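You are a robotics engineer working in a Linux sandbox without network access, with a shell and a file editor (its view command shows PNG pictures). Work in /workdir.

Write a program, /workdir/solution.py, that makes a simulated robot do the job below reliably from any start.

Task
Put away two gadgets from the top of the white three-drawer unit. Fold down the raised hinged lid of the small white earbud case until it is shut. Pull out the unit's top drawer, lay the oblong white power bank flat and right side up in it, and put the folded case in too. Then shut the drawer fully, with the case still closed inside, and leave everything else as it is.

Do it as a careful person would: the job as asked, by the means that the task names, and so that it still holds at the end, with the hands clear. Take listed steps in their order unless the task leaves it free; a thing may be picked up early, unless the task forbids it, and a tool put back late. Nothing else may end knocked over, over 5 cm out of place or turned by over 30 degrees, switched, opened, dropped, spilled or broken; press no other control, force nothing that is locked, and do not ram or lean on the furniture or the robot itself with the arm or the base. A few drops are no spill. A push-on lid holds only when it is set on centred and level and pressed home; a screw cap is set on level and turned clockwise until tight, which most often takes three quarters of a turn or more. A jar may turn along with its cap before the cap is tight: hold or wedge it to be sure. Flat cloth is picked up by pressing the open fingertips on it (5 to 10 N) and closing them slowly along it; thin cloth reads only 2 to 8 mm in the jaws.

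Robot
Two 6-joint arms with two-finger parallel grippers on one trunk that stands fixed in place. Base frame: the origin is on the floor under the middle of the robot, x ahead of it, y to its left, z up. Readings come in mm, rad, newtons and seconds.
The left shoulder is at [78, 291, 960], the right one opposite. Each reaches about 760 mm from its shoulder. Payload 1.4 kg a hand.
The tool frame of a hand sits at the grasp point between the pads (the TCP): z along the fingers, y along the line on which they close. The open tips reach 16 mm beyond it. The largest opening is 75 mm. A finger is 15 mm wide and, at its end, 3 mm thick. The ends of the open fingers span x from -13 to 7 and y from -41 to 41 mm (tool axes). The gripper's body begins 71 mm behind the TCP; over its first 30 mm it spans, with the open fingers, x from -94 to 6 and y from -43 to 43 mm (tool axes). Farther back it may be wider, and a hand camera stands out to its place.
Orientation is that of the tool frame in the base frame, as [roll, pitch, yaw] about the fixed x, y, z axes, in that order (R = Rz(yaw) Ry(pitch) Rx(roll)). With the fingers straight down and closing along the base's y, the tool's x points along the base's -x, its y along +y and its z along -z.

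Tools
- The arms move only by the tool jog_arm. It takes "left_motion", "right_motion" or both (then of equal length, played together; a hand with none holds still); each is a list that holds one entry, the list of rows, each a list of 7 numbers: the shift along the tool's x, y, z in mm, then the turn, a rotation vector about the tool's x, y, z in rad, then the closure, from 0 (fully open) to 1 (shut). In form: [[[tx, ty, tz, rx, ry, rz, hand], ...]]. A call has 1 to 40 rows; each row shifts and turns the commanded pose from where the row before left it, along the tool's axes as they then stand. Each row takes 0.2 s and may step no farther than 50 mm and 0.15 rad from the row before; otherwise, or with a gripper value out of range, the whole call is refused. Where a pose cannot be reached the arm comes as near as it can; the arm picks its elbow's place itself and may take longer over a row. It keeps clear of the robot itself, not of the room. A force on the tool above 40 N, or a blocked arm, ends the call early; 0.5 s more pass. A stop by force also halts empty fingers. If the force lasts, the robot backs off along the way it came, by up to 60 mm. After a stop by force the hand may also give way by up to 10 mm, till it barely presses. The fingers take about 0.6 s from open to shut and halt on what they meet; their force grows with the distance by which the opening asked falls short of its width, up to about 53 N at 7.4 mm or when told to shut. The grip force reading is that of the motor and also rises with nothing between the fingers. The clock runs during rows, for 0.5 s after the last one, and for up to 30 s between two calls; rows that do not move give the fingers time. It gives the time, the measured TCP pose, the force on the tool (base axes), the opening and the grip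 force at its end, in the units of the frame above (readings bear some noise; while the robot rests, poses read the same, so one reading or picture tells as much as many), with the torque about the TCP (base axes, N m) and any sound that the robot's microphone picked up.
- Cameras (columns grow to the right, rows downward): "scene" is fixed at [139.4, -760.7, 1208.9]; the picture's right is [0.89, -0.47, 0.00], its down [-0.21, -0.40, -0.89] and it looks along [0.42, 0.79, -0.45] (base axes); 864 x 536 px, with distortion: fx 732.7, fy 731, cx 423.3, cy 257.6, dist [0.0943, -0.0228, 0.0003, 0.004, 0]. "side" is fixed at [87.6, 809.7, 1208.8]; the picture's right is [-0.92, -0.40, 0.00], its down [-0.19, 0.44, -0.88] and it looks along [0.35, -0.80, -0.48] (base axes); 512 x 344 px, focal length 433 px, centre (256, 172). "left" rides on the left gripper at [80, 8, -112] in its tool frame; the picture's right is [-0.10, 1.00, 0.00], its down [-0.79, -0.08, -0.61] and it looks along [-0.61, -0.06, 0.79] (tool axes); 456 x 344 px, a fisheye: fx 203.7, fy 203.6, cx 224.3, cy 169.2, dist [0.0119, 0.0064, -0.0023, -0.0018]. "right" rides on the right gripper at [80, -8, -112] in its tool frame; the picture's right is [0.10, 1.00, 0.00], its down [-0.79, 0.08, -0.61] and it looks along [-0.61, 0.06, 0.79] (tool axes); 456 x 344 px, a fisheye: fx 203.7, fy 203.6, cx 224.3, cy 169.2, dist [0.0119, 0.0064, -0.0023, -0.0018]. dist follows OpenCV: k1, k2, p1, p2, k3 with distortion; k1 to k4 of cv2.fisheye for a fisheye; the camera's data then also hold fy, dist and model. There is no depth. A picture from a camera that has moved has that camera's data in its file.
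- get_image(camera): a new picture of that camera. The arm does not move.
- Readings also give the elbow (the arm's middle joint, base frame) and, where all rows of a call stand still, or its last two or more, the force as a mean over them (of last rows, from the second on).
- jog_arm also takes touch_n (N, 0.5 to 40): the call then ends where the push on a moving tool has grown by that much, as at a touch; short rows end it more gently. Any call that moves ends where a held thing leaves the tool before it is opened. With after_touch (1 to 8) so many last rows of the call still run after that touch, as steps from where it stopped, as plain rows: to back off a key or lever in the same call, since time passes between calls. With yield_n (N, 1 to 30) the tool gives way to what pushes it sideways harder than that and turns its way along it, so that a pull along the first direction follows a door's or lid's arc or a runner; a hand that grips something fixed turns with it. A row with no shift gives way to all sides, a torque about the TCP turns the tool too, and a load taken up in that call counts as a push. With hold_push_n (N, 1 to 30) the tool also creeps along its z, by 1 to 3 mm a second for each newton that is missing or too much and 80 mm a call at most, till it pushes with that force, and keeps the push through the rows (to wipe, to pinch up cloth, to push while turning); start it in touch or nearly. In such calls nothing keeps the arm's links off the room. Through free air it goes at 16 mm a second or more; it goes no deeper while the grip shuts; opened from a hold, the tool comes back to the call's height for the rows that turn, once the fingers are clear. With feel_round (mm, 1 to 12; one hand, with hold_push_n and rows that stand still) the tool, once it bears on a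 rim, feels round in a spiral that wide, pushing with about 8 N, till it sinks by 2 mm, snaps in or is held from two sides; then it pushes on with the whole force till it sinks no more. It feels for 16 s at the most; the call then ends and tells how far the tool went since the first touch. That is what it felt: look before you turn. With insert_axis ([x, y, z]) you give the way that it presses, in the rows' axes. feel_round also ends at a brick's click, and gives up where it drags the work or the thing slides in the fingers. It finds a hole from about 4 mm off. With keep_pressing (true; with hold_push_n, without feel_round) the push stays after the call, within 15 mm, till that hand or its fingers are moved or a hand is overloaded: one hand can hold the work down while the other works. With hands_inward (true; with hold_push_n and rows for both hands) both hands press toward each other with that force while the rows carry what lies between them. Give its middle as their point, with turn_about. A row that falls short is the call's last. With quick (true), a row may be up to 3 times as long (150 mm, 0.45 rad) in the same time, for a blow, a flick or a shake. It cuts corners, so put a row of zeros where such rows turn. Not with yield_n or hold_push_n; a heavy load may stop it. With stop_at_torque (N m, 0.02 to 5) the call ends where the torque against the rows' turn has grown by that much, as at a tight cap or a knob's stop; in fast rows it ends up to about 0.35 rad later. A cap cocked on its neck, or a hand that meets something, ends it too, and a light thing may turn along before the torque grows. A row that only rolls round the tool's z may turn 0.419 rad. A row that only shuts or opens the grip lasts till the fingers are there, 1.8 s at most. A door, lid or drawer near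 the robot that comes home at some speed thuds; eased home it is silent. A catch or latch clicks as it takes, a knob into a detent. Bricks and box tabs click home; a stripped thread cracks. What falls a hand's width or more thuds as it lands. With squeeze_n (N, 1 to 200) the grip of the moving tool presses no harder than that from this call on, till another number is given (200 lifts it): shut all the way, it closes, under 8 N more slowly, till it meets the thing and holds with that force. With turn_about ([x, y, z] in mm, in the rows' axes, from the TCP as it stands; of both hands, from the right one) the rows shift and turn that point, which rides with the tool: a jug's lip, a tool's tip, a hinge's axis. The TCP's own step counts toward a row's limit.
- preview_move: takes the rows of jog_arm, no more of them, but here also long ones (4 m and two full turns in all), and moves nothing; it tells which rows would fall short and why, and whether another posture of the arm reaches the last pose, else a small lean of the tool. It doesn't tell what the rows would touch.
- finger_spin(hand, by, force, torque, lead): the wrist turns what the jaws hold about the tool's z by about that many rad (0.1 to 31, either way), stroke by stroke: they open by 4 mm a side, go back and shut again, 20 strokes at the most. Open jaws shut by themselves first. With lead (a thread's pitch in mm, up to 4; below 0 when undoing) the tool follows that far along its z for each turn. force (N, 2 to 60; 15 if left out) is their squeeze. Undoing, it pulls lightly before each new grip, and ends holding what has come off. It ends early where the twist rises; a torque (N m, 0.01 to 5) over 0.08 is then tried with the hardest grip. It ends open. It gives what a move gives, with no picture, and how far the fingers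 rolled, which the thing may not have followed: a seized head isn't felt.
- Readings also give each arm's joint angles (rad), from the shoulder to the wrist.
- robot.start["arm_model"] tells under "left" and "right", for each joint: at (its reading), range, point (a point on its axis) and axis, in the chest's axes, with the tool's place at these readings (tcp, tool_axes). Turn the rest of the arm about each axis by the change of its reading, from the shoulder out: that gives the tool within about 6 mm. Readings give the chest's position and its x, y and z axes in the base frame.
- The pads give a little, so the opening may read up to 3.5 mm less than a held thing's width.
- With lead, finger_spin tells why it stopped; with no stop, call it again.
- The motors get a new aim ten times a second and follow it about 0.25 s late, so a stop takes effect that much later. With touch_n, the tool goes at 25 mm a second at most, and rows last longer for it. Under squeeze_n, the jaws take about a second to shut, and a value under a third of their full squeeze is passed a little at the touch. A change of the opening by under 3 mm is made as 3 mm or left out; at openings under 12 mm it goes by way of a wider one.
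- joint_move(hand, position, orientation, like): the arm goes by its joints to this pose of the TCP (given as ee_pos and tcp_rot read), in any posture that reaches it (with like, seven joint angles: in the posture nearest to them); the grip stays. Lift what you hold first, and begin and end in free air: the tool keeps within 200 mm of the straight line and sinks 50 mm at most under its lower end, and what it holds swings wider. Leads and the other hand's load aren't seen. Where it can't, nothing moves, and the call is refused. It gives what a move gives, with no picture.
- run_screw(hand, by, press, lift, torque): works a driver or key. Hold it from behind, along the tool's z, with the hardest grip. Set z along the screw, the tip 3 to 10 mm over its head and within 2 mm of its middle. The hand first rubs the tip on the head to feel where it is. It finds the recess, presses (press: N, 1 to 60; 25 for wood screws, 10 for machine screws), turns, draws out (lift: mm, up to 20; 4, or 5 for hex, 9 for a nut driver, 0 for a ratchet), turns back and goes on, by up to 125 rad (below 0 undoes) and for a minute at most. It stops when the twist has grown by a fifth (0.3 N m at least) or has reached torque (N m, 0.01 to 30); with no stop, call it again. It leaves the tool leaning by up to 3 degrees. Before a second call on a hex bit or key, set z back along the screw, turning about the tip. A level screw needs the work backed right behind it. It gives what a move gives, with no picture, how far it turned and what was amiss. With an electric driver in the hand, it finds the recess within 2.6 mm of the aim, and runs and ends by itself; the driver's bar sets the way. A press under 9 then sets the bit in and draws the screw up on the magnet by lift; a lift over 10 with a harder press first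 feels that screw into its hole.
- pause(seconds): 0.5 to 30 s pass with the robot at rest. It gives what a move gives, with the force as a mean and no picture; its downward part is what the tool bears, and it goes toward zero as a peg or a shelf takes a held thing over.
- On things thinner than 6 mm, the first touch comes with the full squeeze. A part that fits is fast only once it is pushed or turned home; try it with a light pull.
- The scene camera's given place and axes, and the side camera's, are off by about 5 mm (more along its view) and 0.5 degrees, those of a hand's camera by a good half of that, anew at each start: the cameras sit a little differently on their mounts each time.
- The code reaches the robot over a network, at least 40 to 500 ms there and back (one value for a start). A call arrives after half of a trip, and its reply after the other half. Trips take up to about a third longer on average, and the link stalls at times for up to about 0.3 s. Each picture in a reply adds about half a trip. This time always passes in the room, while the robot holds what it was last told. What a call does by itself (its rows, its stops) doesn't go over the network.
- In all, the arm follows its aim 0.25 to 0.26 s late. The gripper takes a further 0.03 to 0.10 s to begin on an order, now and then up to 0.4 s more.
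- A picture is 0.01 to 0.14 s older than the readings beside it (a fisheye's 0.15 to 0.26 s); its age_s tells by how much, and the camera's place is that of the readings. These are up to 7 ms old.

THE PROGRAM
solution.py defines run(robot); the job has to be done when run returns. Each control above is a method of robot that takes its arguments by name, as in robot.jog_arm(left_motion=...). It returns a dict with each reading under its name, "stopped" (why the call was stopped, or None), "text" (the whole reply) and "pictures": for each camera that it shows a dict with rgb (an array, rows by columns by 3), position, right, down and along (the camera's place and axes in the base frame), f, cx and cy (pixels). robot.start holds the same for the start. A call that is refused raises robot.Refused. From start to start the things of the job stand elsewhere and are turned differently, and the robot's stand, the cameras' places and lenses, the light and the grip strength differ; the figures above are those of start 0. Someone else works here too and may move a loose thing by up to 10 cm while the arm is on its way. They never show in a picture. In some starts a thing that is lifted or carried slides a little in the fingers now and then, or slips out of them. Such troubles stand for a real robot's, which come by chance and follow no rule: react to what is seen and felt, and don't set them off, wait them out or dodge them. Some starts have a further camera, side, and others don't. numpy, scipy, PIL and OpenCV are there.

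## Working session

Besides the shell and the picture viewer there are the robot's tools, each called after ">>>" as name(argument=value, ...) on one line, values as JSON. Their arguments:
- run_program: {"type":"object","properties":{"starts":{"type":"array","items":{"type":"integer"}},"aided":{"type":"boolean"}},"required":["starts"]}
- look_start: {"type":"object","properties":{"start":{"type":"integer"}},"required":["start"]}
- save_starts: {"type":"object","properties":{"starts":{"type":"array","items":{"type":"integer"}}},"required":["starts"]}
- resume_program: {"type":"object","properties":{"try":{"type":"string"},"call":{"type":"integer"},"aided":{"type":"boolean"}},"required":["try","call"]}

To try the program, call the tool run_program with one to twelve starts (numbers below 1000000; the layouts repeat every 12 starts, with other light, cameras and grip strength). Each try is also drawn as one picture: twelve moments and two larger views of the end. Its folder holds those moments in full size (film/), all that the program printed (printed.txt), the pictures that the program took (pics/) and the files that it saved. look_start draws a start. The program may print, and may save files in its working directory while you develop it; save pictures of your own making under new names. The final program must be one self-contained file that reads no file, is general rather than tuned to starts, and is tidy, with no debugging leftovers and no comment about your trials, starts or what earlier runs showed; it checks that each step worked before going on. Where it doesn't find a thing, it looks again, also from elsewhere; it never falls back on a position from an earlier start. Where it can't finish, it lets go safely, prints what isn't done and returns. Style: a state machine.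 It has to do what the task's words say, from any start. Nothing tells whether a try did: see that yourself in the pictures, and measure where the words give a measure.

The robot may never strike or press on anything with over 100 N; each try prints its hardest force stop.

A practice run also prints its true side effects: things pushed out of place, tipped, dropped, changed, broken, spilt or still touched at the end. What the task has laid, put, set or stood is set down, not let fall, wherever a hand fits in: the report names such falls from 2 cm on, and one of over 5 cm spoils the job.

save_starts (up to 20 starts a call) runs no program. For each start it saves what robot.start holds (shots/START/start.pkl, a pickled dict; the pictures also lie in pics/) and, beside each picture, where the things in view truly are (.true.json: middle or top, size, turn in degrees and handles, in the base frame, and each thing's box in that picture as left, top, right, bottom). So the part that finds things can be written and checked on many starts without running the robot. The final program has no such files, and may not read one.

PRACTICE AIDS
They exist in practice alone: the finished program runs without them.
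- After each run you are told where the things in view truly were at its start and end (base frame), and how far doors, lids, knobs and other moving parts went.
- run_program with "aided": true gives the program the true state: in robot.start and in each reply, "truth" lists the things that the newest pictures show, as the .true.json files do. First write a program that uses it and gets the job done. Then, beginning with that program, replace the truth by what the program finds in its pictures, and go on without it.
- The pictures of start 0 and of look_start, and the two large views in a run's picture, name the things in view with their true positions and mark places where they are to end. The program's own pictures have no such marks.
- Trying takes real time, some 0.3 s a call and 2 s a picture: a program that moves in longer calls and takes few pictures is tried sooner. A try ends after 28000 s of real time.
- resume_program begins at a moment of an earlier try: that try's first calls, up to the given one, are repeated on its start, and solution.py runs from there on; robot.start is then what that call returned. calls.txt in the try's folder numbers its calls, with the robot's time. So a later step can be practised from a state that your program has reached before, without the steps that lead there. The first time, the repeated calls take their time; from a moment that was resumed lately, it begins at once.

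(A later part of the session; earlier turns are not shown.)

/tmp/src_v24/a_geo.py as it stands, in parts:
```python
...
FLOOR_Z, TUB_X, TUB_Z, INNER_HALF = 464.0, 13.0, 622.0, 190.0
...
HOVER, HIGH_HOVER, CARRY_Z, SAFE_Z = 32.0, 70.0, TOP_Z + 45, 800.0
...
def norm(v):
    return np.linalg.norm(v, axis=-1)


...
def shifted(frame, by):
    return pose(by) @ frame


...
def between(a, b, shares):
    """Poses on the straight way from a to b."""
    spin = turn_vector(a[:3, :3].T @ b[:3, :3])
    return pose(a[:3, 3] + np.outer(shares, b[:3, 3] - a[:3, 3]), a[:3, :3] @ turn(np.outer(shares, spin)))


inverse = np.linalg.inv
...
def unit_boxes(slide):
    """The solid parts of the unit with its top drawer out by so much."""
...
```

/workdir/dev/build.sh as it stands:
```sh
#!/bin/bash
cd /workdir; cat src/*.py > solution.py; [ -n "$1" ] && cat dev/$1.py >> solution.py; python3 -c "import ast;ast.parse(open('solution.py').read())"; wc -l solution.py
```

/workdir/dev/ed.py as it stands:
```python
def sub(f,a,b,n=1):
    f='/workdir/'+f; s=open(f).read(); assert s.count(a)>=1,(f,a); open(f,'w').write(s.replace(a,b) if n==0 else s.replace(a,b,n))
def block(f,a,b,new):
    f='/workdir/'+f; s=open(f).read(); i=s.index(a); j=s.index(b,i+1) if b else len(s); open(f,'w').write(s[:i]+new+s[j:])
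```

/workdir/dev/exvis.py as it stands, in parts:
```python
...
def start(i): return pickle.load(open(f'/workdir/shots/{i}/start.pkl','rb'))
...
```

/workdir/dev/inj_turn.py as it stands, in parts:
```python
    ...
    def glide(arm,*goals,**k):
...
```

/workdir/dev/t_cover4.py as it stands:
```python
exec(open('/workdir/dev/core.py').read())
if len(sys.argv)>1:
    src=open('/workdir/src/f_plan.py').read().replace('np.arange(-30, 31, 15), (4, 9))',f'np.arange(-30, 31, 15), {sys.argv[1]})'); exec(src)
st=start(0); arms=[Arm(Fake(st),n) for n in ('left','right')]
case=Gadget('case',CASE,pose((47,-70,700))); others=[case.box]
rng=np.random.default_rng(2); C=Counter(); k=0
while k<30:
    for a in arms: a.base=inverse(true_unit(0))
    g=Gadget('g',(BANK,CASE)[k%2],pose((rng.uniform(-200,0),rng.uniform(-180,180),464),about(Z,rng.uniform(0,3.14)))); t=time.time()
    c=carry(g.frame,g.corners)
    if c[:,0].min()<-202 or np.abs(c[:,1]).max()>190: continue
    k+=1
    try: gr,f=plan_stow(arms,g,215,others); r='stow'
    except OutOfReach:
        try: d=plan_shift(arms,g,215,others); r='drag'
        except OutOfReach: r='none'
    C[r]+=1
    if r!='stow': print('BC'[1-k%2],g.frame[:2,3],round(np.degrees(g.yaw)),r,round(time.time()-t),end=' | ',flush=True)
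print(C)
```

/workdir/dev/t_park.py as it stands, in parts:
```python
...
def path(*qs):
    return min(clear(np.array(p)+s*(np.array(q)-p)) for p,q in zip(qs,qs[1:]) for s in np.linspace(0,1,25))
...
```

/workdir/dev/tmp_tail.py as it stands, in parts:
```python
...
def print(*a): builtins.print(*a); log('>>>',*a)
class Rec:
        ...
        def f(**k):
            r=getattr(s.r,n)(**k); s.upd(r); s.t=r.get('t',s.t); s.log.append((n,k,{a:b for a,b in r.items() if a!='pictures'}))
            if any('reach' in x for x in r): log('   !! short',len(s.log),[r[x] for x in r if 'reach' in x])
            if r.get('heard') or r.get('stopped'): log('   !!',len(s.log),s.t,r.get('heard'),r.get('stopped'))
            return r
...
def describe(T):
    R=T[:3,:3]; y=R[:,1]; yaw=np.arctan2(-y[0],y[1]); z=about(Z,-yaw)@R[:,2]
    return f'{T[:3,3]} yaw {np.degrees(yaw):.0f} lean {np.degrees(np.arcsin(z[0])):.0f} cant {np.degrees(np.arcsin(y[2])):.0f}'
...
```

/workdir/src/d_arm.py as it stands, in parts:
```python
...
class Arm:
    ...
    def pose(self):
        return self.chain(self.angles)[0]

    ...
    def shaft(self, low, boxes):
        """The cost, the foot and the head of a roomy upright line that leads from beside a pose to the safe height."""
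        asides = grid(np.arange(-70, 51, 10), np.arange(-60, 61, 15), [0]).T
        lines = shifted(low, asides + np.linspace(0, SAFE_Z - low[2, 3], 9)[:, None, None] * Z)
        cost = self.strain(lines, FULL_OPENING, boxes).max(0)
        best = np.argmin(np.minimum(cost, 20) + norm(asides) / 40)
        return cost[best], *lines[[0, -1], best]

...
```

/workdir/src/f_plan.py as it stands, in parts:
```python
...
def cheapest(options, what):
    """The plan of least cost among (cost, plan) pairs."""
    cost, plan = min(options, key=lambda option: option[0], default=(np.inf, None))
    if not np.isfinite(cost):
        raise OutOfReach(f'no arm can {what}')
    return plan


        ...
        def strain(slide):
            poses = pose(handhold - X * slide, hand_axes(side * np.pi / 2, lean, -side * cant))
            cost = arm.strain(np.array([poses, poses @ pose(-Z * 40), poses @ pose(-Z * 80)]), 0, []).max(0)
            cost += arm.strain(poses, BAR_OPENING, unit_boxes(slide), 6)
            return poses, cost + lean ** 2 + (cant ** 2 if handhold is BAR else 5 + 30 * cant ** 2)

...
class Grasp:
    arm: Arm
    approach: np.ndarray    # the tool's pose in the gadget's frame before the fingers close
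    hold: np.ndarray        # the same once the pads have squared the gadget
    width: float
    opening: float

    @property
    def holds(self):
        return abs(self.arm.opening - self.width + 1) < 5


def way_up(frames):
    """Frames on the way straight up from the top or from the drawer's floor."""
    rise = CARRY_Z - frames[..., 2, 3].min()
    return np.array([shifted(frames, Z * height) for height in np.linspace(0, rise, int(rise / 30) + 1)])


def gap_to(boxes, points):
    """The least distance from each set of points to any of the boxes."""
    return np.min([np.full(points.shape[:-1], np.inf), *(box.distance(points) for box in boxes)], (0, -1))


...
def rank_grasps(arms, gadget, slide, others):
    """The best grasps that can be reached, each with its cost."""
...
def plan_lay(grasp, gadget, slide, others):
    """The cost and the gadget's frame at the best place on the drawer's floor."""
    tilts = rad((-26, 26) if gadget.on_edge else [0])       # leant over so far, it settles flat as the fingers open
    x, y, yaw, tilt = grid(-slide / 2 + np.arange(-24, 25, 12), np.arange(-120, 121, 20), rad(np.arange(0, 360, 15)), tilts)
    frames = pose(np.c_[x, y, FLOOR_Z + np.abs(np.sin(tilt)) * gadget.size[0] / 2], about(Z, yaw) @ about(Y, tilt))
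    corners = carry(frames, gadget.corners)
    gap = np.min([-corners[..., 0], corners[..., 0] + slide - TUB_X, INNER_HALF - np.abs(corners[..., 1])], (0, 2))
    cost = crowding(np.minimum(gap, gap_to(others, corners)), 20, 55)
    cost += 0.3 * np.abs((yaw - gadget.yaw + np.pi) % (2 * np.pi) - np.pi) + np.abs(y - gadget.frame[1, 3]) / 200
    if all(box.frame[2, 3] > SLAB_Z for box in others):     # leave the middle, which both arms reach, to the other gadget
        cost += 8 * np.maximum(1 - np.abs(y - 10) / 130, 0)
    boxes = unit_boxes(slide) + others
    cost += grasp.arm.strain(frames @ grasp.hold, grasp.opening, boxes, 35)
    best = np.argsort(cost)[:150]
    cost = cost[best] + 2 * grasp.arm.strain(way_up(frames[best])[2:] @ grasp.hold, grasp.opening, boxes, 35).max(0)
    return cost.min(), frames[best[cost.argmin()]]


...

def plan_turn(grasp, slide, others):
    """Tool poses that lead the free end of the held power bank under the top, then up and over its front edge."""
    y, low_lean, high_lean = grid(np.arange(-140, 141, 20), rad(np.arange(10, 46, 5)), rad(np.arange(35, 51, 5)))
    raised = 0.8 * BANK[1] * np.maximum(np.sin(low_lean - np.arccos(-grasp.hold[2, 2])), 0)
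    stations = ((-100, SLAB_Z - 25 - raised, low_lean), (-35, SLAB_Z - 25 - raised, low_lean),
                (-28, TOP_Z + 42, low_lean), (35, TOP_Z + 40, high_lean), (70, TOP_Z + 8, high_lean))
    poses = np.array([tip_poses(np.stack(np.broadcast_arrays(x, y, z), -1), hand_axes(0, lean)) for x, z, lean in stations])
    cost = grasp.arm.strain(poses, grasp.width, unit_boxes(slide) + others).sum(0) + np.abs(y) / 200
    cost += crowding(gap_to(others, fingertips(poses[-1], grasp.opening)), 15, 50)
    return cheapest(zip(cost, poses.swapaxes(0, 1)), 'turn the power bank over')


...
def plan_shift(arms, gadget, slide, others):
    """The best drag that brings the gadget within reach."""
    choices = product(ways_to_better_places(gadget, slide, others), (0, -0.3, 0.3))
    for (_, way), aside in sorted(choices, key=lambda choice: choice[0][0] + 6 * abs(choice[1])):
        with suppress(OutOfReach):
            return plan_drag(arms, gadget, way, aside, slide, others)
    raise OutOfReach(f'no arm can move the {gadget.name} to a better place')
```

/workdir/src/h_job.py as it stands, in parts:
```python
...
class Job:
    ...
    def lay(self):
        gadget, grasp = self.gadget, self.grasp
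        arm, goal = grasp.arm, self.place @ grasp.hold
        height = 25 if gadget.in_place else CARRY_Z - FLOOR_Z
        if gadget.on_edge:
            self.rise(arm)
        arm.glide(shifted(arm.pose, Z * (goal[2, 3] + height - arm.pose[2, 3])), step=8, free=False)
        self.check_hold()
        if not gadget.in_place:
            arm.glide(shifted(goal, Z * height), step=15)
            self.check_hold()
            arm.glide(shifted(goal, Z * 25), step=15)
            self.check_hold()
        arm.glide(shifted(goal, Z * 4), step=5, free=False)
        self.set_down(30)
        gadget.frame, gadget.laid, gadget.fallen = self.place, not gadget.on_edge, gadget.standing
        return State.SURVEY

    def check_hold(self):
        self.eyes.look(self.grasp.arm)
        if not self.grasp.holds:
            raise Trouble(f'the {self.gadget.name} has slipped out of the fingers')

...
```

```bash
cd /workdir; python3 - <<'E'
import sys; sys.path.insert(0,'dev')
from ed import *
block('src/f_plan.py','''    boxes = unit_boxes(slide) + others
    cost += grasp.arm.strain(frames @ grasp.hold''','def plan_turn','''    cost += 8 * (norm(frames[:, :3, 3] - gadget.frame[:3, 3]) < 70)       # a fallen one is laid afresh, not left where it is
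    boxes, goals = unit_boxes(slide) + others, frames @ grasp.hold
    cost += grasp.arm.strain(goals, grasp.opening, boxes, 35)
    best = np.argsort(cost)[:150]
    if gadget.in_drawer:
        tool = gadget.frame @ grasp.approach
        routes = shifted(np.stack([between(tool, goal, (0.25, 0.5, 0.75, 1)) for goal in goals[best]], 1), Z * HOVER)
        cost += 0.5 * grasp.arm.shaft(shifted(tool, Z * HIGH_HOVER), unit_boxes(slide))[0]
    else:
        routes = np.array([shifted(goals[best], Z * height) for height in np.linspace(60, CARRY_Z - FLOOR_Z, 8)])
    cost = cost[best] + 2 * grasp.arm.strain(routes, grasp.opening, boxes, 35).max(0)
    return cost.min(), frames[best[cost.argmin()]]


def plan_stow(arms, gadget, slide, others):
    """A grasp of the gadget, and the place in the drawer at which that grasp can set it down."""
    options = []
    for cost, grasp in rank_grasps(arms, gadget, slide, others):
        more, frame = plan_lay(grasp, gadget, slide, others)
        options.append((cost + 0.5 * more, (grasp, frame)))
    return cheapest(options, f'take the {gadget.name} to the drawer')


''')
sub('src/f_plan.py','cost += 0.5 * grasp.arm.shaft(','cost += grasp.arm.shaft(')
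block('src/f_plan.py','def way_up','def gap_to','')
sub('src/e_gadget.py','''    @property
    def in_place(self):
        return self.in_drawer and not self.on_edge

''','')
block('src/h_job.py','        height = 25 if gadget.in_place','        arm.glide(shifted(goal, Z * 4)','''        aloft = shifted(goal, Z * (HOVER if gadget.in_drawer else CARRY_Z - FLOOR_Z))
        arm.glide(shifted(arm.pose, Z * (aloft[2, 3] - arm.pose[2, 3])), step=8, free=False)
        self.check_hold()
        arm.glide(aloft, step=15)
        self.check_hold()
        if not gadget.in_drawer:
            arm.glide(shifted(goal, Z * 25), step=15)
            self.check_hold()
''')
sub('dev/t_cover4.py',"    if r!='stow':","    if r=='stow': print('   ',describe(g.frame@gr.approach),'->',describe(f@gr.hold),'moved',norm(f[:3,3]-g.frame[:3,3]).round())\n    else:")
sub('dev/t_cover4.py',",end=' | ',flush=True)",",flush=True)")
E
grep -n way_up src/*; sed -n '/^def plan_lay/,/^def plan_turn/p' src/f_plan.py; timeout 570 python3 dev/t_cover4.py
```

```text
def plan_lay(grasp, gadget, slide, others):
    """The cost and the gadget's frame at the best place on the drawer's floor."""
    tilts = rad((-26, 26) if gadget.on_edge else [0])       # leant over so far, it settles flat as the fingers open
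    x, y, yaw, tilt = grid(-slide / 2 + np.arange(-24, 25, 12), np.arange(-120, 121, 20), rad(np.arange(0, 360, 15)), tilts)
    frames = pose(np.c_[x, y, FLOOR_Z + np.abs(np.sin(tilt)) * gadget.size[0] / 2], about(Z, yaw) @ about(Y, tilt))
    corners = carry(frames, gadget.corners)
    gap = np.min([-corners[..., 0], corners[..., 0] + slide - TUB_X, INNER_HALF - np.abs(corners[..., 1])], (0, 2))
    cost = crowding(np.minimum(gap, gap_to(others, corners)), 20, 55)
    cost += 0.3 * np.abs((yaw - gadget.yaw + np.pi) % (2 * np.pi) - np.pi) + np.abs(y - gadget.frame[1, 3]) / 200
    if all(box.frame[2, 3] > SLAB_Z for box in others):     # leave the middle, which both arms reach, to the other gadget
        cost += 8 * np.maximum(1 - np.abs(y - 10) / 130, 0)
    cost += 8 * (norm(frames[:, :3, 3] - gadget.frame[:3, 3]) < 70)       # a fallen one is laid afresh, not left where it is
    boxes, goals = unit_boxes(slide) + others, frames @ grasp.hold
    cost += grasp.arm.strain(goals, grasp.opening, boxes, 35)
    best = np.argsort(cost)[:150]
    if gadget.in_drawer:
        tool = gadget.frame @ grasp.approach
        routes = shifted(np.stack([between(tool, goal, (0.25, 0.5, 0.75, 1)) for goal in goals[best]], 1), Z * HOVER)
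        cost += grasp.arm.shaft(shifted(tool, Z * HIGH_HOVER), unit_boxes(slide))[0]
    else:
        routes = np.array([shifted(goals[best], Z * height) for height in np.linspace(60, CARRY_Z - FLOOR_Z, 8)])
    cost = cost[best] + 2 * grasp.arm.strain(routes, grasp.opening, boxes, 35).max(0)
    return cost.min(), frames[best[cost.argmin()]]


def plan_stow(arms, gadget, slide, others):
    """A grasp of the gadget, and the place in the drawer at which that grasp can set it down."""
    options = []
    for cost, grasp in rank_grasps(arms, gadget, slide, others):
        more, frame = plan_lay(grasp, gadget, slide, others)
        options.append((cost + 0.5 * more, (grasp, frame)))
    return cheapest(options, f'take the {gadget.name} to the drawer')


def plan_turn(grasp, slide, others):
    [-139.5  -59.2  483.3] yaw 68 lean 5 cant 0 -> [-123.7  -66.4  483.3] yaw 60 lean 5 cant 0 moved 18.0
    [-71.3  26.  481.1] yaw -57 lean 45 cant 0 -> [ -96.7 -115.7  481.1] yaw -75 lean 45 cant 0 moved 145.0
    [-100.2   57.8  483.5] yaw -50 lean 15 cant 0 -> [-116.   -33.1  483.5] yaw -75 lean 15 cant 0 moved 81.0
C [-121.7 -112.6] 62 drag 5
    [-100.5  132.7  479.8] yaw -112 lean -25 cant 0 -> [-87.8 112.6 479.8] yaw -120 lean -25 cant 0 moved 25.0
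C [-136.4  152.7] 85 drag 56
B [ -61.2 -141.4] 19 none 139
C [-159.6  138.4] 122 none 137
B [-30.2  52. ] 73 drag 13
    [-98.3  30.1 481.8] yaw 65 lean 40 cant 0 -> [-120.5   96.3  481.8] yaw 75 lean 40 cant 0 moved 70.0
B [-112.4  141.2] 110 drag 5
C [-34.1  -0.7] 125 drag 5
    [-131.3    6.6  483.5] yaw -69 lean 10 cant 0 -> [-96.8  78.7 483.5] yaw -135 lean 10 cant 0 moved 81.0
    [-113.7  131.4  481.8] yaw 72 lean 40 cant 0 -> [-89.9 108.9 481.8] yaw 60 lean 40 cant 0 moved 34.0
    [-58.1 -20.5 481.1] yaw -43 lean 45 cant 0 -> [-119.5 -102.8  481.1] yaw -90 lean 45 cant 0 moved 113.0
C [-165.6 -114.8] 109 none 112
    [-78.1  -1.9 481.8] yaw 67 lean 40 cant 0 -> [-108.5   76.3  481.8] yaw 75 lean 40 cant 0 moved 85.0
C [-49.9  26.8] 111 drag 5
```

```bash
cd /workdir; python3 - <<'E'
import sys; sys.path.insert(0,'dev')
from ed import *
sub('src/f_plan.py','''        cost += grasp.arm.shaft(shifted(tool, Z * HIGH_HOVER), unit_boxes(slide))[0]
''','')
sub('src/f_plan.py','cost += 8 * (norm(frames[:, :3, 3] - gadget.frame[:3, 3]) < 70)       # a fallen one is laid afresh, not left where it is','cost += 16 * (norm(frames[:, :3, 3] - gadget.frame[:3, 3]) < 70)      # a fallen one is laid afresh, away from that spot')
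block('src/f_plan.py','''        more, frame = plan_lay(grasp''','''    return cheapest(options, f'take''','''        tool = gadget.frame @ grasp.approach
        if gadget.in_drawer:
            cost += 0.5 * grasp.arm.shaft(shifted(tool, Z * HIGH_HOVER), unit_boxes(slide))[0]
        if np.isfinite(cost):
            more, frame = plan_lay(grasp, gadget, slide, others)
            options.append((cost + 0.5 * more, (grasp, frame)))
        if gadget.in_drawer and not gadget.on_edge:         # where there is no other place for it
            options.append((cost + 30, (grasp, tool @ inverse(grasp.hold))))
''')
sub('dev/t_cover4.py',"        try: d=plan_shift(arms,g,215,others); r='drag'\n        except OutOfReach: r='none'","        r='drag?'")
E
timeout 570 python3 dev/t_cover4.py
```

```text
    [-138.3  -55.4  481.4] yaw 68 lean -15 cant 0 -> [-119.5   59.7  481.4] yaw 90 lean -15 cant 0 moved 116.0
    [-71.3  26.  481.1] yaw -57 lean 45 cant 0 -> [ -96.7 -115.7  481.1] yaw -75 lean 45 cant 0 moved 145.0
    [-100.2   57.8  483.5] yaw -50 lean 15 cant 0 -> [-116.   -33.1  483.5] yaw -75 lean 15 cant 0 moved 81.0
C [-121.7 -112.6] 62 drag? 1
    [-100.5  132.7  479.8] yaw -112 lean -25 cant 0 -> [-87.8 112.6 479.8] yaw -120 lean -25 cant 0 moved 25.0
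C [-136.4  152.7] 85 drag? 1
    [ -67.7 -135.6  479.8] yaw 133 lean -25 cant 0 -> [ -67.7 -135.6  479.8] yaw 133 lean -25 cant -0 moved 1.0
C [-159.6  138.4] 122 drag? 1
B [-30.2  52. ] 73 drag? 1
    [-98.3  30.1 481.8] yaw 65 lean 40 cant 0 -> [-120.5   96.3  481.8] yaw 75 lean 40 cant 0 moved 70.0
B [-112.4  141.2] 110 drag? 0
C [-34.1  -0.7] 125 drag? 1
    [-131.3    6.6  483.5] yaw -69 lean 10 cant 0 -> [-96.8  78.7 483.5] yaw -135 lean 10 cant 0 moved 81.0
    [-113.7  131.4  481.8] yaw 72 lean 40 cant 0 -> [-89.9 108.9 481.8] yaw 60 lean 40 cant 0 moved 34.0
    [-58.1 -20.5 481.1] yaw -43 lean 45 cant 0 -> [-119.5 -102.8  481.1] yaw -90 lean 45 cant 0 moved 113.0
C [-165.6 -114.8] 109 drag? 1
    [-78.1  -1.9 481.8] yaw 67 lean 40 cant 0 -> [-108.5   76.3  481.8] yaw 75 lean 40 cant 0 moved 85.0
C [-49.9  26.8] 111 drag? 1
    [-65.3  23.5 481.1] yaw -64 lean 45 cant 0 -> [-108.7  -95.7  481.1] yaw -75 lean 45 cant 0 moved 128.0
C [ -34.5 -140.3] 10 drag? 1
B [ -3.6 -19.5] 57 drag? 1
C [-158.   -21.4] 54 drag? 0
    [-80.  -73.4 481.8] yaw -76 lean 40 cant 0 -> [-119.5  -16.1  481.8] yaw -90 lean 40 cant 0 moved 71.0
    [-90.9  93.3 481.1] yaw 72 lean 45 cant 0 -> [-96.7  15.7 481.1] yaw 75 lean 45 cant 0 moved 78.0
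B [-19.3 132.1] 143 drag? 1
    [-122.7  -15.1  481.8] yaw -107 lean 40 cant 0 -> [-108.5 -116.3  481.8] yaw -75 lean 40 cant 0 moved 102.0
B [-35.2  16.8] 143 drag? 1
C [-88.1  76.9] 35 drag? 1
    [-91.3 -72.9 482.4] yaw -71 lean 35 cant 0 -> [-85.    2.7 482.4] yaw -60 lean 35 cant 0 moved 76.0
C [-159.   -87.2] 84 drag? 0
Counter({'stow': 15, 'drag?': 15})
```

```bash
cd /workdir; cat dev/inj_drop2.py; cat dev/inj_scramble.py
```

```text
def inject(job):
    rng=np.random.default_rng(7+int(1000*sum(map(abs,job.robot.start['left_ee_pos']+job.robot.start['right_ee_pos']))))
    old=Job.check_hold; count=Counter()
    def new(self):
        count[self.gadget.name]+=1
        old(self)
        if count[self.gadget.name]==1:
            a=self.grasp.arm; s=rng.uniform(0.2,1); goal=shifted(self.place@self.grasp.hold,Z*(CARRY_Z-FLOOR_Z))
            a.glide(between(a.pose,goal,[s])[0],step=15)
            log('INJECT drop',self.gadget.name,round(s,2),(a.pose@inverse(self.grasp.hold))[:3,3]); a.grip(self.grasp.width+4); a.rest(); a.grip(0)
    Job.check_hold=new

def inject(job):
    global plan_stow,HOVER,HIGH_HOVER
    rng=np.random.default_rng(int(1000*sum(map(abs,job.robot.start['left_ee_pos']+job.robot.start['right_ee_pos']))))
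    job.find_unit(); real=plan_stow
    for g,xr,yr,lim in ((job.case,(35,65),(-110,-40),85),(job.bank,(50,80),(50,120),80)):
        for attempt in range(3):
            try:
                job.find_gadgets(job.look_over(job.busy)); boxes=unit_boxes(job.eyes.slide)+job.others(g); G=rank_grasps(job.arms,g,job.eyes.slide,job.others(g))
                sign=rng.choice([-1,1]); x,y=rng.uniform(*xr),rng.uniform(*yr); found=None
                for w in np.arange(rng.uniform(30,lim),0,-5):
                    F=pose((x,y,TOP_Z),about(Z,g.yaw+sign*rad(w)))
                    if gap_to(job.others(g),carry(F,g.corners))<25: continue
                    o=[(c+gr.arm.strain(np.array([F@gr.hold,shifted(F@gr.hold,Z*40)]),gr.opening,boxes).max(),gr) for c,gr in G]
                    c,gr=min(o,key=lambda t:t[0])
                    if np.isfinite(c): found=gr,F; break
                if not found: continue
                log('SCRAMBLE',g.name,x,y,sign*w)
                plan_stow=lambda *a:found
                HOVER,HIGH_HOVER=(55.,80.) if g.lid else (32.,70.); job.gadget=g; job.pick(); arm=gr.arm; goal=F@gr.hold
                arm.glide(shifted(arm.pose,Z*20),step=8,free=False); arm.glide(shifted(goal,Z*20),step=12); job.check_hold()
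                arm.glide(shifted(goal,Z*4),step=5,free=False); job.set_down(30); g.frame=F
                break
            except Trouble as t:
                log('scramble trouble',t); job.grasp=None; job.recover()
    plan_stow=real; HOVER,HIGH_HOVER=32.,70.
    job.finish(); job.busy=None
    for g in job.gadgets: g.frame=None; g.misses=0; g.overlooked=None
    log('SCRAMBLE DONE',len(job.robot.log))
```

```bash
cd /workdir; cp -r src /tmp/src_v44; cat dev/tail.py dev/inj_drop2.py > dev/tmp_tail.py; cat >> dev/tmp_tail.py <<'E'
    job.robot.start['pictures'].pop('side',None)
E
dev/build.sh tmp_tail
```

```text
1645 solution.py
```

>>> run_program(starts=[1,20,8,10,12,29], aided=true)

```text
start 1: the program ran to its end; ended at 720 s after 278 calls; force stops 0; side effects: none; picture: runs/044_start1/film.png
truly, at the start (base frame, mm): earbud case lid middle [619.0, 10.0, 741.0], turned to 100.0 degrees (shut 0.0, open 100.0); white unit top drawer middle [625.0, 81.0, 531.0], slid to 12.0 (shut 0.0, open 240.0); white power bank middle [600.0, 130.0, 707.0], turned -90.0 degrees; white unit top drawer top [688.0, 85.0, 464.0], turned -87.0 degrees; earbud case middle [590.0, 10.0, 709.0], turned -90.0 degrees; microphone arm lower link middle [671.0, -161.0, 990.0], turned to -0.0 degrees (shut -10.0, open 25.0); microphone arm swivel middle [665.0, -159.0, 788.0], turned to 0.0 degrees (shut -50.0, open 35.0); microphone cable middle [362.0, -218.0, 1264.0]; white gaming headset middle [735.0, -49.0, 783.0], turned -90.0 degrees; microphone cable to the interface middle [772.0, -193.0, 758.0]; audio interface dim key middle [772.0, -257.0, 788.0], slid to -0.0 (shut 0.0, open 2.0); audio interface mute key middle [773.0, -290.0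, 788.0], slid to -0.0 (shut 0.0, open 2.0)
truly, at the end (base frame, mm): earbud case lid middle [632.0, 123.0, 487.0], turned to -0.0 degrees (shut 0.0, open 100.0); white unit top drawer middle [637.0, 82.0, 531.0], slid to -0.0 (shut 0.0, open 240.0); white power bank middle [604.0, -40.0, 471.0], turned -8.0 degrees; white unit top drawer top [700.0, 86.0, 464.0], turned -87.0 degrees; earbud case middle [644.0, 121.0, 487.0], turned 79.0 degrees; microphone cable middle [362.0, -218.0, 1264.0]; microphone arm lower link middle [671.0, -161.0, 990.0], turned to -0.0 degrees (shut -10.0, open 25.0); microphone arm swivel middle [665.0, -159.0, 788.0], turned to 0.0 degrees (shut -50.0, open 35.0); headphone plug middle [734.0, -376.0, 765.0], turned -88.0 degrees
truly, parts that move: earbud case lid turns from 0 (shut) to 100 (open) degrees: 100 at the start, -0 to 100 on the way, -0 at the end; white unit top drawer slides from 0 (shut) to 240 (open) mm: 12 at the start, -0 to 212 on the way, -0 at the end; microphone arm lower link turns from -10 (shut) to 25 (open) degrees: -0 at the start, -0 to -0 on the way, -0 at the end; microphone arm swivel turns from -50 (shut) to 35 (open) degrees: 0 at the start, 0 to 0 on the way, 0 at the end; audio interface dim key slides from 0 (shut) to 2 (open) mm: -0 at the start, -0 to -0 on the way, -0 at the end; audio interface mute key slides from 0 (shut) to 2 (open) mm: -0 at the start, -0 to -0 on the way, -0 at the end; audio interface low cut key slides from 0 (shut) to 2 (open) mm: -0 at the start, -0 to -0 on the way, -0 at the end; audio interface monitor knob turns from 0 (shut) to 270 (open) degrees: 180 at the start, 180 to 180 on the way, 180 at the end
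PICK: the power bank is not where it was
LAY: the power bank has slipped out of the fingers
PICK: the power bank is not where it was
LAY: the earbud case has slipped out of the fingers
PICK: the earbud case is not where it was

start 20: the program ran to its end; ended at 490 s after 239 calls; force stops 0; side effects: none; picture: runs/044_start20/film.png
truly, at the start (base frame, mm): earbud case lid middle [619.0, -40.0, 741.0], turned to 100.0 degrees (shut 0.0, open 100.0); white unit top drawer middle [625.0, 31.0, 531.0], slid to 12.0 (shut 0.0, open 240.0); white power bank middle [600.0, 80.0, 707.0], turned -90.0 degrees; white unit top drawer top [688.0, 35.0, 464.0], turned -86.0 degrees; earbud case middle [590.0, -40.0, 709.0], turned -90.0 degrees; microphone arm lower link middle [671.0, -210.0, 990.0], turned to -0.0 degrees (shut -10.0, open 25.0); microphone arm swivel middle [665.0, -209.0, 788.0], turned to 0.0 degrees (shut -50.0, open 35.0); microphone cable middle [362.0, -268.0, 1264.0]; white gaming headset middle [735.0, -98.0, 783.0], turned -90.0 degrees; microphone cable to the interface middle [772.0, -243.0, 758.0]
truly, at the end (base frame, mm): earbud case lid middle [638.0, 107.0, 466.0], turned to -0.0 degrees (shut 0.0, open 100.0); white unit top drawer middle [637.0, 32.0, 531.0], slid to -0.0 (shut 0.0, open 240.0); white power bank middle [635.0, -84.0, 471.0], turned -88.0 degrees; white unit top drawer top [700.0, 36.0, 464.0], turned -86.0 degrees; earbud case middle [638.0, 107.0, 478.0], turned 168.0 degrees; microphone cable middle [362.0, -268.0, 1264.0]; microphone arm swivel middle [665.0, -209.0, 788.0], turned to 0.0 degrees (shut -50.0, open 35.0); microphone arm lower link middle [671.0, -210.0, 990.0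], turned to -0.0 degrees (shut -10.0, open 25.0); headphone plug middle [734.0, -426.0, 765.0], turned -88.0 degrees
truly, parts that move: earbud case lid turns from 0 (shut) to 100 (open) degrees: 100 at the start, -0 to 100 on the way, -0 at the end; white unit top drawer slides from 0 (shut) to 240 (open) mm: 12 at the start, -0 to 212 on the way, -0 at the end; microphone arm lower link turns from -10 (shut) to 25 (open) degrees: -0 at the start, -0 to -0 on the way, -0 at the end; microphone arm swivel turns from -50 (shut) to 35 (open) degrees: 0 at the start, 0 to 0 on the way, 0 at the end; audio interface dim key slides from 0 (shut) to 2 (open) mm: -0 at the start, -0 to -0 on the way, -0 at the end; audio interface low cut key slides from 0 (shut) to 2 (open) mm: -0 at the start, -0 to -0 on the way, -0 at the end; audio interface phantom key slides from 0 (shut) to 2 (open) mm: -0 at the start, -0 to -0 on the way, -0 at the end; audio interface monitor knob turns from 0 (shut) to 270 (open) degrees: 180 at the start, 180 to 180 on the way, 180 at the end
LAY: the power bank has slipped out of the fingers
LAY: the right arm was stopped: stopped in row 14 (right hand): the held thing left the tool; the commanded pose is now the measured one
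PICK: the earbud case is not where it was

start 8: the program ran to its end; ended at 497 s after 238 calls; force stops 0; side effects: none; picture: runs/044_start8/film.png
truly, at the start (base frame, mm): earbud case lid middle [619.0, -40.0, 741.0], turned to 100.0 degrees (shut 0.0, open 100.0); white unit top drawer middle [625.0, 31.0, 531.0], slid to 12.0 (shut 0.0, open 240.0); white power bank middle [600.0, 80.0, 707.0], turned -90.0 degrees; white unit top drawer top [688.0, 35.0, 464.0], turned -87.0 degrees; earbud case middle [590.0, -40.0, 709.0], turned -90.0 degrees; microphone arm lower link middle [671.0, -211.0, 990.0], turned to -0.0 degrees (shut -10.0, open 25.0); microphone arm swivel middle [665.0, -209.0, 788.0], turned to 0.0 degrees (shut -50.0, open 35.0)
truly, at the end (base frame, mm): earbud case lid middle [665.0, 44.0, 485.0], turned to -0.0 degrees (shut 0.0, open 100.0); white unit top drawer middle [637.0, 32.0, 531.0], slid to -0.0 (shut 0.0, open 240.0); white power bank middle [648.0, -56.0, 471.0], turned -72.0 degrees; white unit top drawer top [700.0, 36.0, 464.0], turned -87.0 degrees; earbud case middle [665.0, 44.0, 473.0], turned -27.0 degrees; microphone arm lower link middle [671.0, -211.0, 990.0], turned to -0.0 degrees (shut -10.0, open 25.0); microphone arm swivel middle [665.0, -209.0, 788.0], turned to 0.0 degrees (shut -50.0, open 35.0); headphone plug middle [734.0, -426.0, 765.0], turned -88.0 degrees
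truly, parts that move: earbud case lid turns from 0 (shut) to 100 (open) degrees: 100 at the start, -0 to 100 on the way, -0 at the end; white unit top drawer slides from 0 (shut) to 240 (open) mm: 12 at the start, -0 to 200.7 on the way, -0 at the end; microphone arm lower link turns from -10 (shut) to 25 (open) degrees: -0 at the start, -0 to -0 on the way, -0 at the end; microphone arm swivel turns from -50 (shut) to 35 (open) degrees: 0 at the start, 0 to 0 on the way, 0 at the end; audio interface monitor knob turns from 0 (shut) to 270 (open) degrees: 180 at the start, 180 to 180 on the way, 180 at the end; audio interface gain knob turns from 0 (shut) to 270 (open) degrees: 0 at the start, 0 to 0 on the way, 0 at the end; white unit middle drawer slides from 0 (shut) to 240 (open) mm: 0 at the start, 0 to 0 on the way, 0 at the end; white unit bottom drawer slides from 0 (shut) to 240 (open) mm: 0 at the start, 0 to 0 on the way, 0 at the end
LAY: the power bank has slipped out of the fingers
LAY: the earbud case has slipped out of the fingers
PICK: the earbud case is not where it was

start 10: the program ran to its end; ended at 422 s after 215 calls; force stops 0; side effects: none; picture: runs/044_start10/film.png
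truly, at the start (base frame, mm): earbud case lid middle [619.0, -40.0, 741.0], turned to 100.0 degrees (shut 0.0, open 100.0); white unit top drawer middle [625.0, 31.0, 531.0], slid to 12.0 (shut 0.0, open 240.0); white power bank middle [600.0, 80.0, 707.0], turned -90.0 degrees; white unit top drawer top [688.0, 35.0, 464.0], turned -87.0 degrees; earbud case middle [590.0, -40.0, 709.0], turned -90.0 degrees; microphone cable middle [362.0, -268.0, 1264.0]; microphone arm lower link middle [671.0, -211.0, 990.0], turned to -0.0 degrees (shut -10.0, open 25.0); microphone arm swivel middle [665.0, -209.0, 788.0], turned to 0.0 degrees (shut -50.0, open 35.0)
truly, at the end (base frame, mm): earbud case lid middle [671.0, 86.0, 485.0], turned to -0.0 degrees (shut 0.0, open 100.0); white unit top drawer middle [637.0, 32.0, 531.0], slid to -0.0 (shut 0.0, open 240.0); white power bank middle [656.0, -62.0, 471.0], turned -72.0 degrees; white unit top drawer top [700.0, 36.0, 464.0], turned -87.0 degrees; earbud case middle [671.0, 86.0, 473.0], turned -30.0 degrees; microphone cable middle [362.0, -268.0, 1264.0]; microphone arm lower link middle [671.0, -211.0, 990.0], turned to -0.0 degrees (shut -10.0, open 25.0); microphone arm swivel middle [665.0, -209.0, 788.0], turned to 0.0 degrees (shut -50.0, open 35.0); headphone plug middle [734.0, -426.0, 765.0], turned -88.0 degrees
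truly, parts that move: earbud case lid turns from 0 (shut) to 100 (open) degrees: 100 at the start, -0 to 100 on the way, -0 at the end; white unit top drawer slides from 0 (shut) to 240 (open) mm: 12 at the start, -0 to 216 on the way, -0 at the end; microphone arm lower link turns from -10 (shut) to 25 (open) degrees: -0 at the start, -0 to -0 on the way, -0 at the end; microphone arm swivel turns from -50 (shut) to 35 (open) degrees: 0 at the start, 0 to 0 on the way, 0 at the end; audio interface dim key slides from 0 (shut) to 2 (open) mm: -0 at the start, -0 to -0 on the way, -0 at the end; audio interface low cut key slides from 0 (shut) to 2 (open) mm: -0 at the start, -0 to -0 on the way, -0 at the end; audio interface mute key slides from 0 (shut) to 2 (open) mm: -0 at the start, -0 to -0 on the way, -0 at the end; audio interface phantom key slides from 0 (shut) to 2 (open) mm: -0 at the start, -0 to -0 on the way, -0 at the end
LAY: the power bank has slipped out of the fingers
LAY: the earbud case has slipped out of the fingers

start 12: the program ran to its end; ended at 1121 s after 351 calls; force stops 0; side effects: none; picture: runs/044_start12/film.png
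truly, at the start (base frame, mm): earbud case lid middle [619.0, -40.0, 741.0], turned to 100.0 degrees (shut 0.0, open 100.0); white unit top drawer middle [625.0, 31.0, 531.0], slid to 12.0 (shut 0.0, open 240.0); white power bank middle [600.0, 80.0, 707.0], turned -90.0 degrees; white unit top drawer top [688.0, 35.0, 464.0], turned -87.0 degrees; earbud case middle [590.0, -40.0, 709.0], turned -90.0 degrees; microphone cable middle [362.0, -268.0, 1264.0]; microphone arm lower link middle [671.0, -211.0, 990.0], turned to -0.0 degrees (shut -10.0, open 25.0); microphone arm swivel middle [665.0, -209.0, 788.0], turned to 0.0 degrees (shut -50.0, open 35.0)
truly, at the end (base frame, mm): earbud case lid middle [670.0, 61.0, 466.0], turned to -0.0 degrees (shut 0.0, open 100.0); white unit top drawer middle [637.0, 32.0, 531.0], slid to -0.0 (shut 0.0, open 240.0); white power bank middle [644.0, -41.0, 471.0], turned 111.0 degrees; white unit top drawer top [700.0, 36.0, 464.0], turned -87.0 degrees; earbud case middle [670.0, 61.0, 478.0], turned -117.0 degrees; microphone cable middle [362.0, -268.0, 1264.0]; microphone arm swivel middle [665.0, -209.0, 788.0], turned to 0.0 degrees (shut -50.0, open 35.0); microphone arm lower link middle [671.0, -211.0, 990.0], turned to -0.0 degrees (shut -10.0, open 25.0); headphone plug middle [734.0, -426.0, 765.0], turned -88.0 degrees
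truly, parts that move: earbud case lid turns from 0 (shut) to 100 (open) degrees: 100 at the start, -0 to 100 on the way, -0 at the end; white unit top drawer slides from 0 (shut) to 240 (open) mm: 12 at the start, -0 to 210.3 on the way, -0 at the end; microphone arm lower link turns from -10 (shut) to 25 (open) degrees: -0 at the start, -0 to -0 on the way, -0 at the end; microphone arm swivel turns from -50 (shut) to 35 (open) degrees: 0 at the start, 0 to 0 on the way, 0 at the end; audio interface dim key slides from 0 (shut) to 2 (open) mm: -0 at the start, -0 to -0 on the way, -0 at the end; audio interface monitor knob turns from 0 (shut) to 270 (open) degrees: 180 at the start, 180 to 180 on the way, 180 at the end; audio interface gain knob turns from 0 (shut) to 270 (open) degrees: 0 at the start, 0 to 0 on the way, 0 at the end; white unit middle drawer slides from 0 (shut) to 240 (open) mm: 0 at the start, 0 to 0 on the way, 0 at the end
LAY: the power bank has slipped out of the fingers
LAY: the earbud case has slipped out of the fingers
PICK: the earbud case is not where it was
PICK: the earbud case is not where it was

start 29: the program ran to its end; ended at 629 s after 287 calls; force stops 0; side effects: none; picture: runs/044_start29/film.png
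truly, at the start (base frame, mm): earbud case lid middle [569.0, -40.0, 741.0], turned to 100.0 degrees (shut 0.0, open 100.0); white unit top drawer middle [575.0, 31.0, 531.0], slid to 12.0 (shut 0.0, open 240.0); white power bank middle [550.0, 80.0, 707.0], turned -90.0 degrees; earbud case middle [540.0, -40.0, 709.0], turned -90.0 degrees; microphone arm lower link middle [621.0, -210.0, 990.0], turned to 0.0 degrees (shut -10.0, open 25.0); microphone arm swivel middle [615.0, -209.0, 788.0], turned to 0.0 degrees (shut -50.0, open 35.0); white gaming headset middle [685.0, -98.0, 783.0], turned -90.0 degrees; microphone cable middle [312.0, -268.0, 1264.0]; microphone cable to the interface middle [722.0, -243.0, 758.0]; audio interface dim key middle [722.0, -307.0, 788.0], slid to -0.0 (shut 0.0, open 2.0); audio interface low cut key middle [755.0, -305.0, 796.0], slid to -0.0 (shut 0.0, open 2.0); headset cable middle [718.0, 83.0, 705.0]
truly, at the end (base frame, mm): earbud case lid middle [627.0, -64.0, 485.0], turned to -0.0 degrees (shut 0.0, open 100.0); white unit top drawer middle [587.0, 32.0, 531.0], slid to -0.0 (shut 0.0, open 240.0); white power bank middle [601.0, 157.0, 471.0], turned -86.0 degrees; white unit top drawer top [650.0, 36.0, 464.0], turned -87.0 degrees; earbud case middle [627.0, -64.0, 473.0], turned -74.0 degrees; microphone arm swivel middle [615.0, -209.0, 788.0], turned to 0.0 degrees (shut -50.0, open 35.0); microphone arm lower link middle [621.0, -210.0, 990.0], turned to 0.0 degrees (shut -10.0, open 25.0); microphone cable middle [312.0, -268.0, 1264.0]; headphone plug middle [684.0, -426.0, 765.0], turned -88.0 degrees; audio interface dim key middle [722.0, -307.0, 788.0], slid to -0.0 (shut 0.0, open 2.0); audio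 interface monitor knob middle [734.0, -406.0, 797.0], turned to 180.0 degrees (shut 0.0, open 270.0); microphone cable to the interface middle [722.0, -243.0, 758.0]; audio interface low cut key middle [755.0, -305.0, 796.0], slid to -0.0 (shut 0.0, open 2.0)
truly, parts that move: earbud case lid turns from 0 (shut) to 100 (open) degrees: 100 at the start, -0 to 100 on the way, -0 at the end; white unit top drawer slides from 0 (shut) to 240 (open) mm: 12 at the start, -0 to 227.5 on the way, -0 at the end; microphone arm lower link turns from -10 (shut) to 25 (open) degrees: 0 at the start, 0 to 0 on the way, 0 at the end; microphone arm swivel turns from -50 (shut) to 35 (open) degrees: 0 at the start, 0 to 0 on the way, 0 at the end; audio interface dim key slides from 0 (shut) to 2 (open) mm: -0 at the start, -0 to -0 on the way, -0 at the end; audio interface low cut key slides from 0 (shut) to 2 (open) mm: -0 at the start, -0 to -0 on the way, -0 at the end; audio interface phantom key slides from 0 (shut) to 2 (open) mm: -0 at the start, -0 to -0 on the way, -0 at the end; audio interface monitor knob turns from 0 (shut) to 270 (open) degrees: 180 at the start, 180 to 180 on the way, 180 at the end
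LAY: the power bank has slipped out of the fingers
LAY: the earbud case has slipped out of the fingers
```

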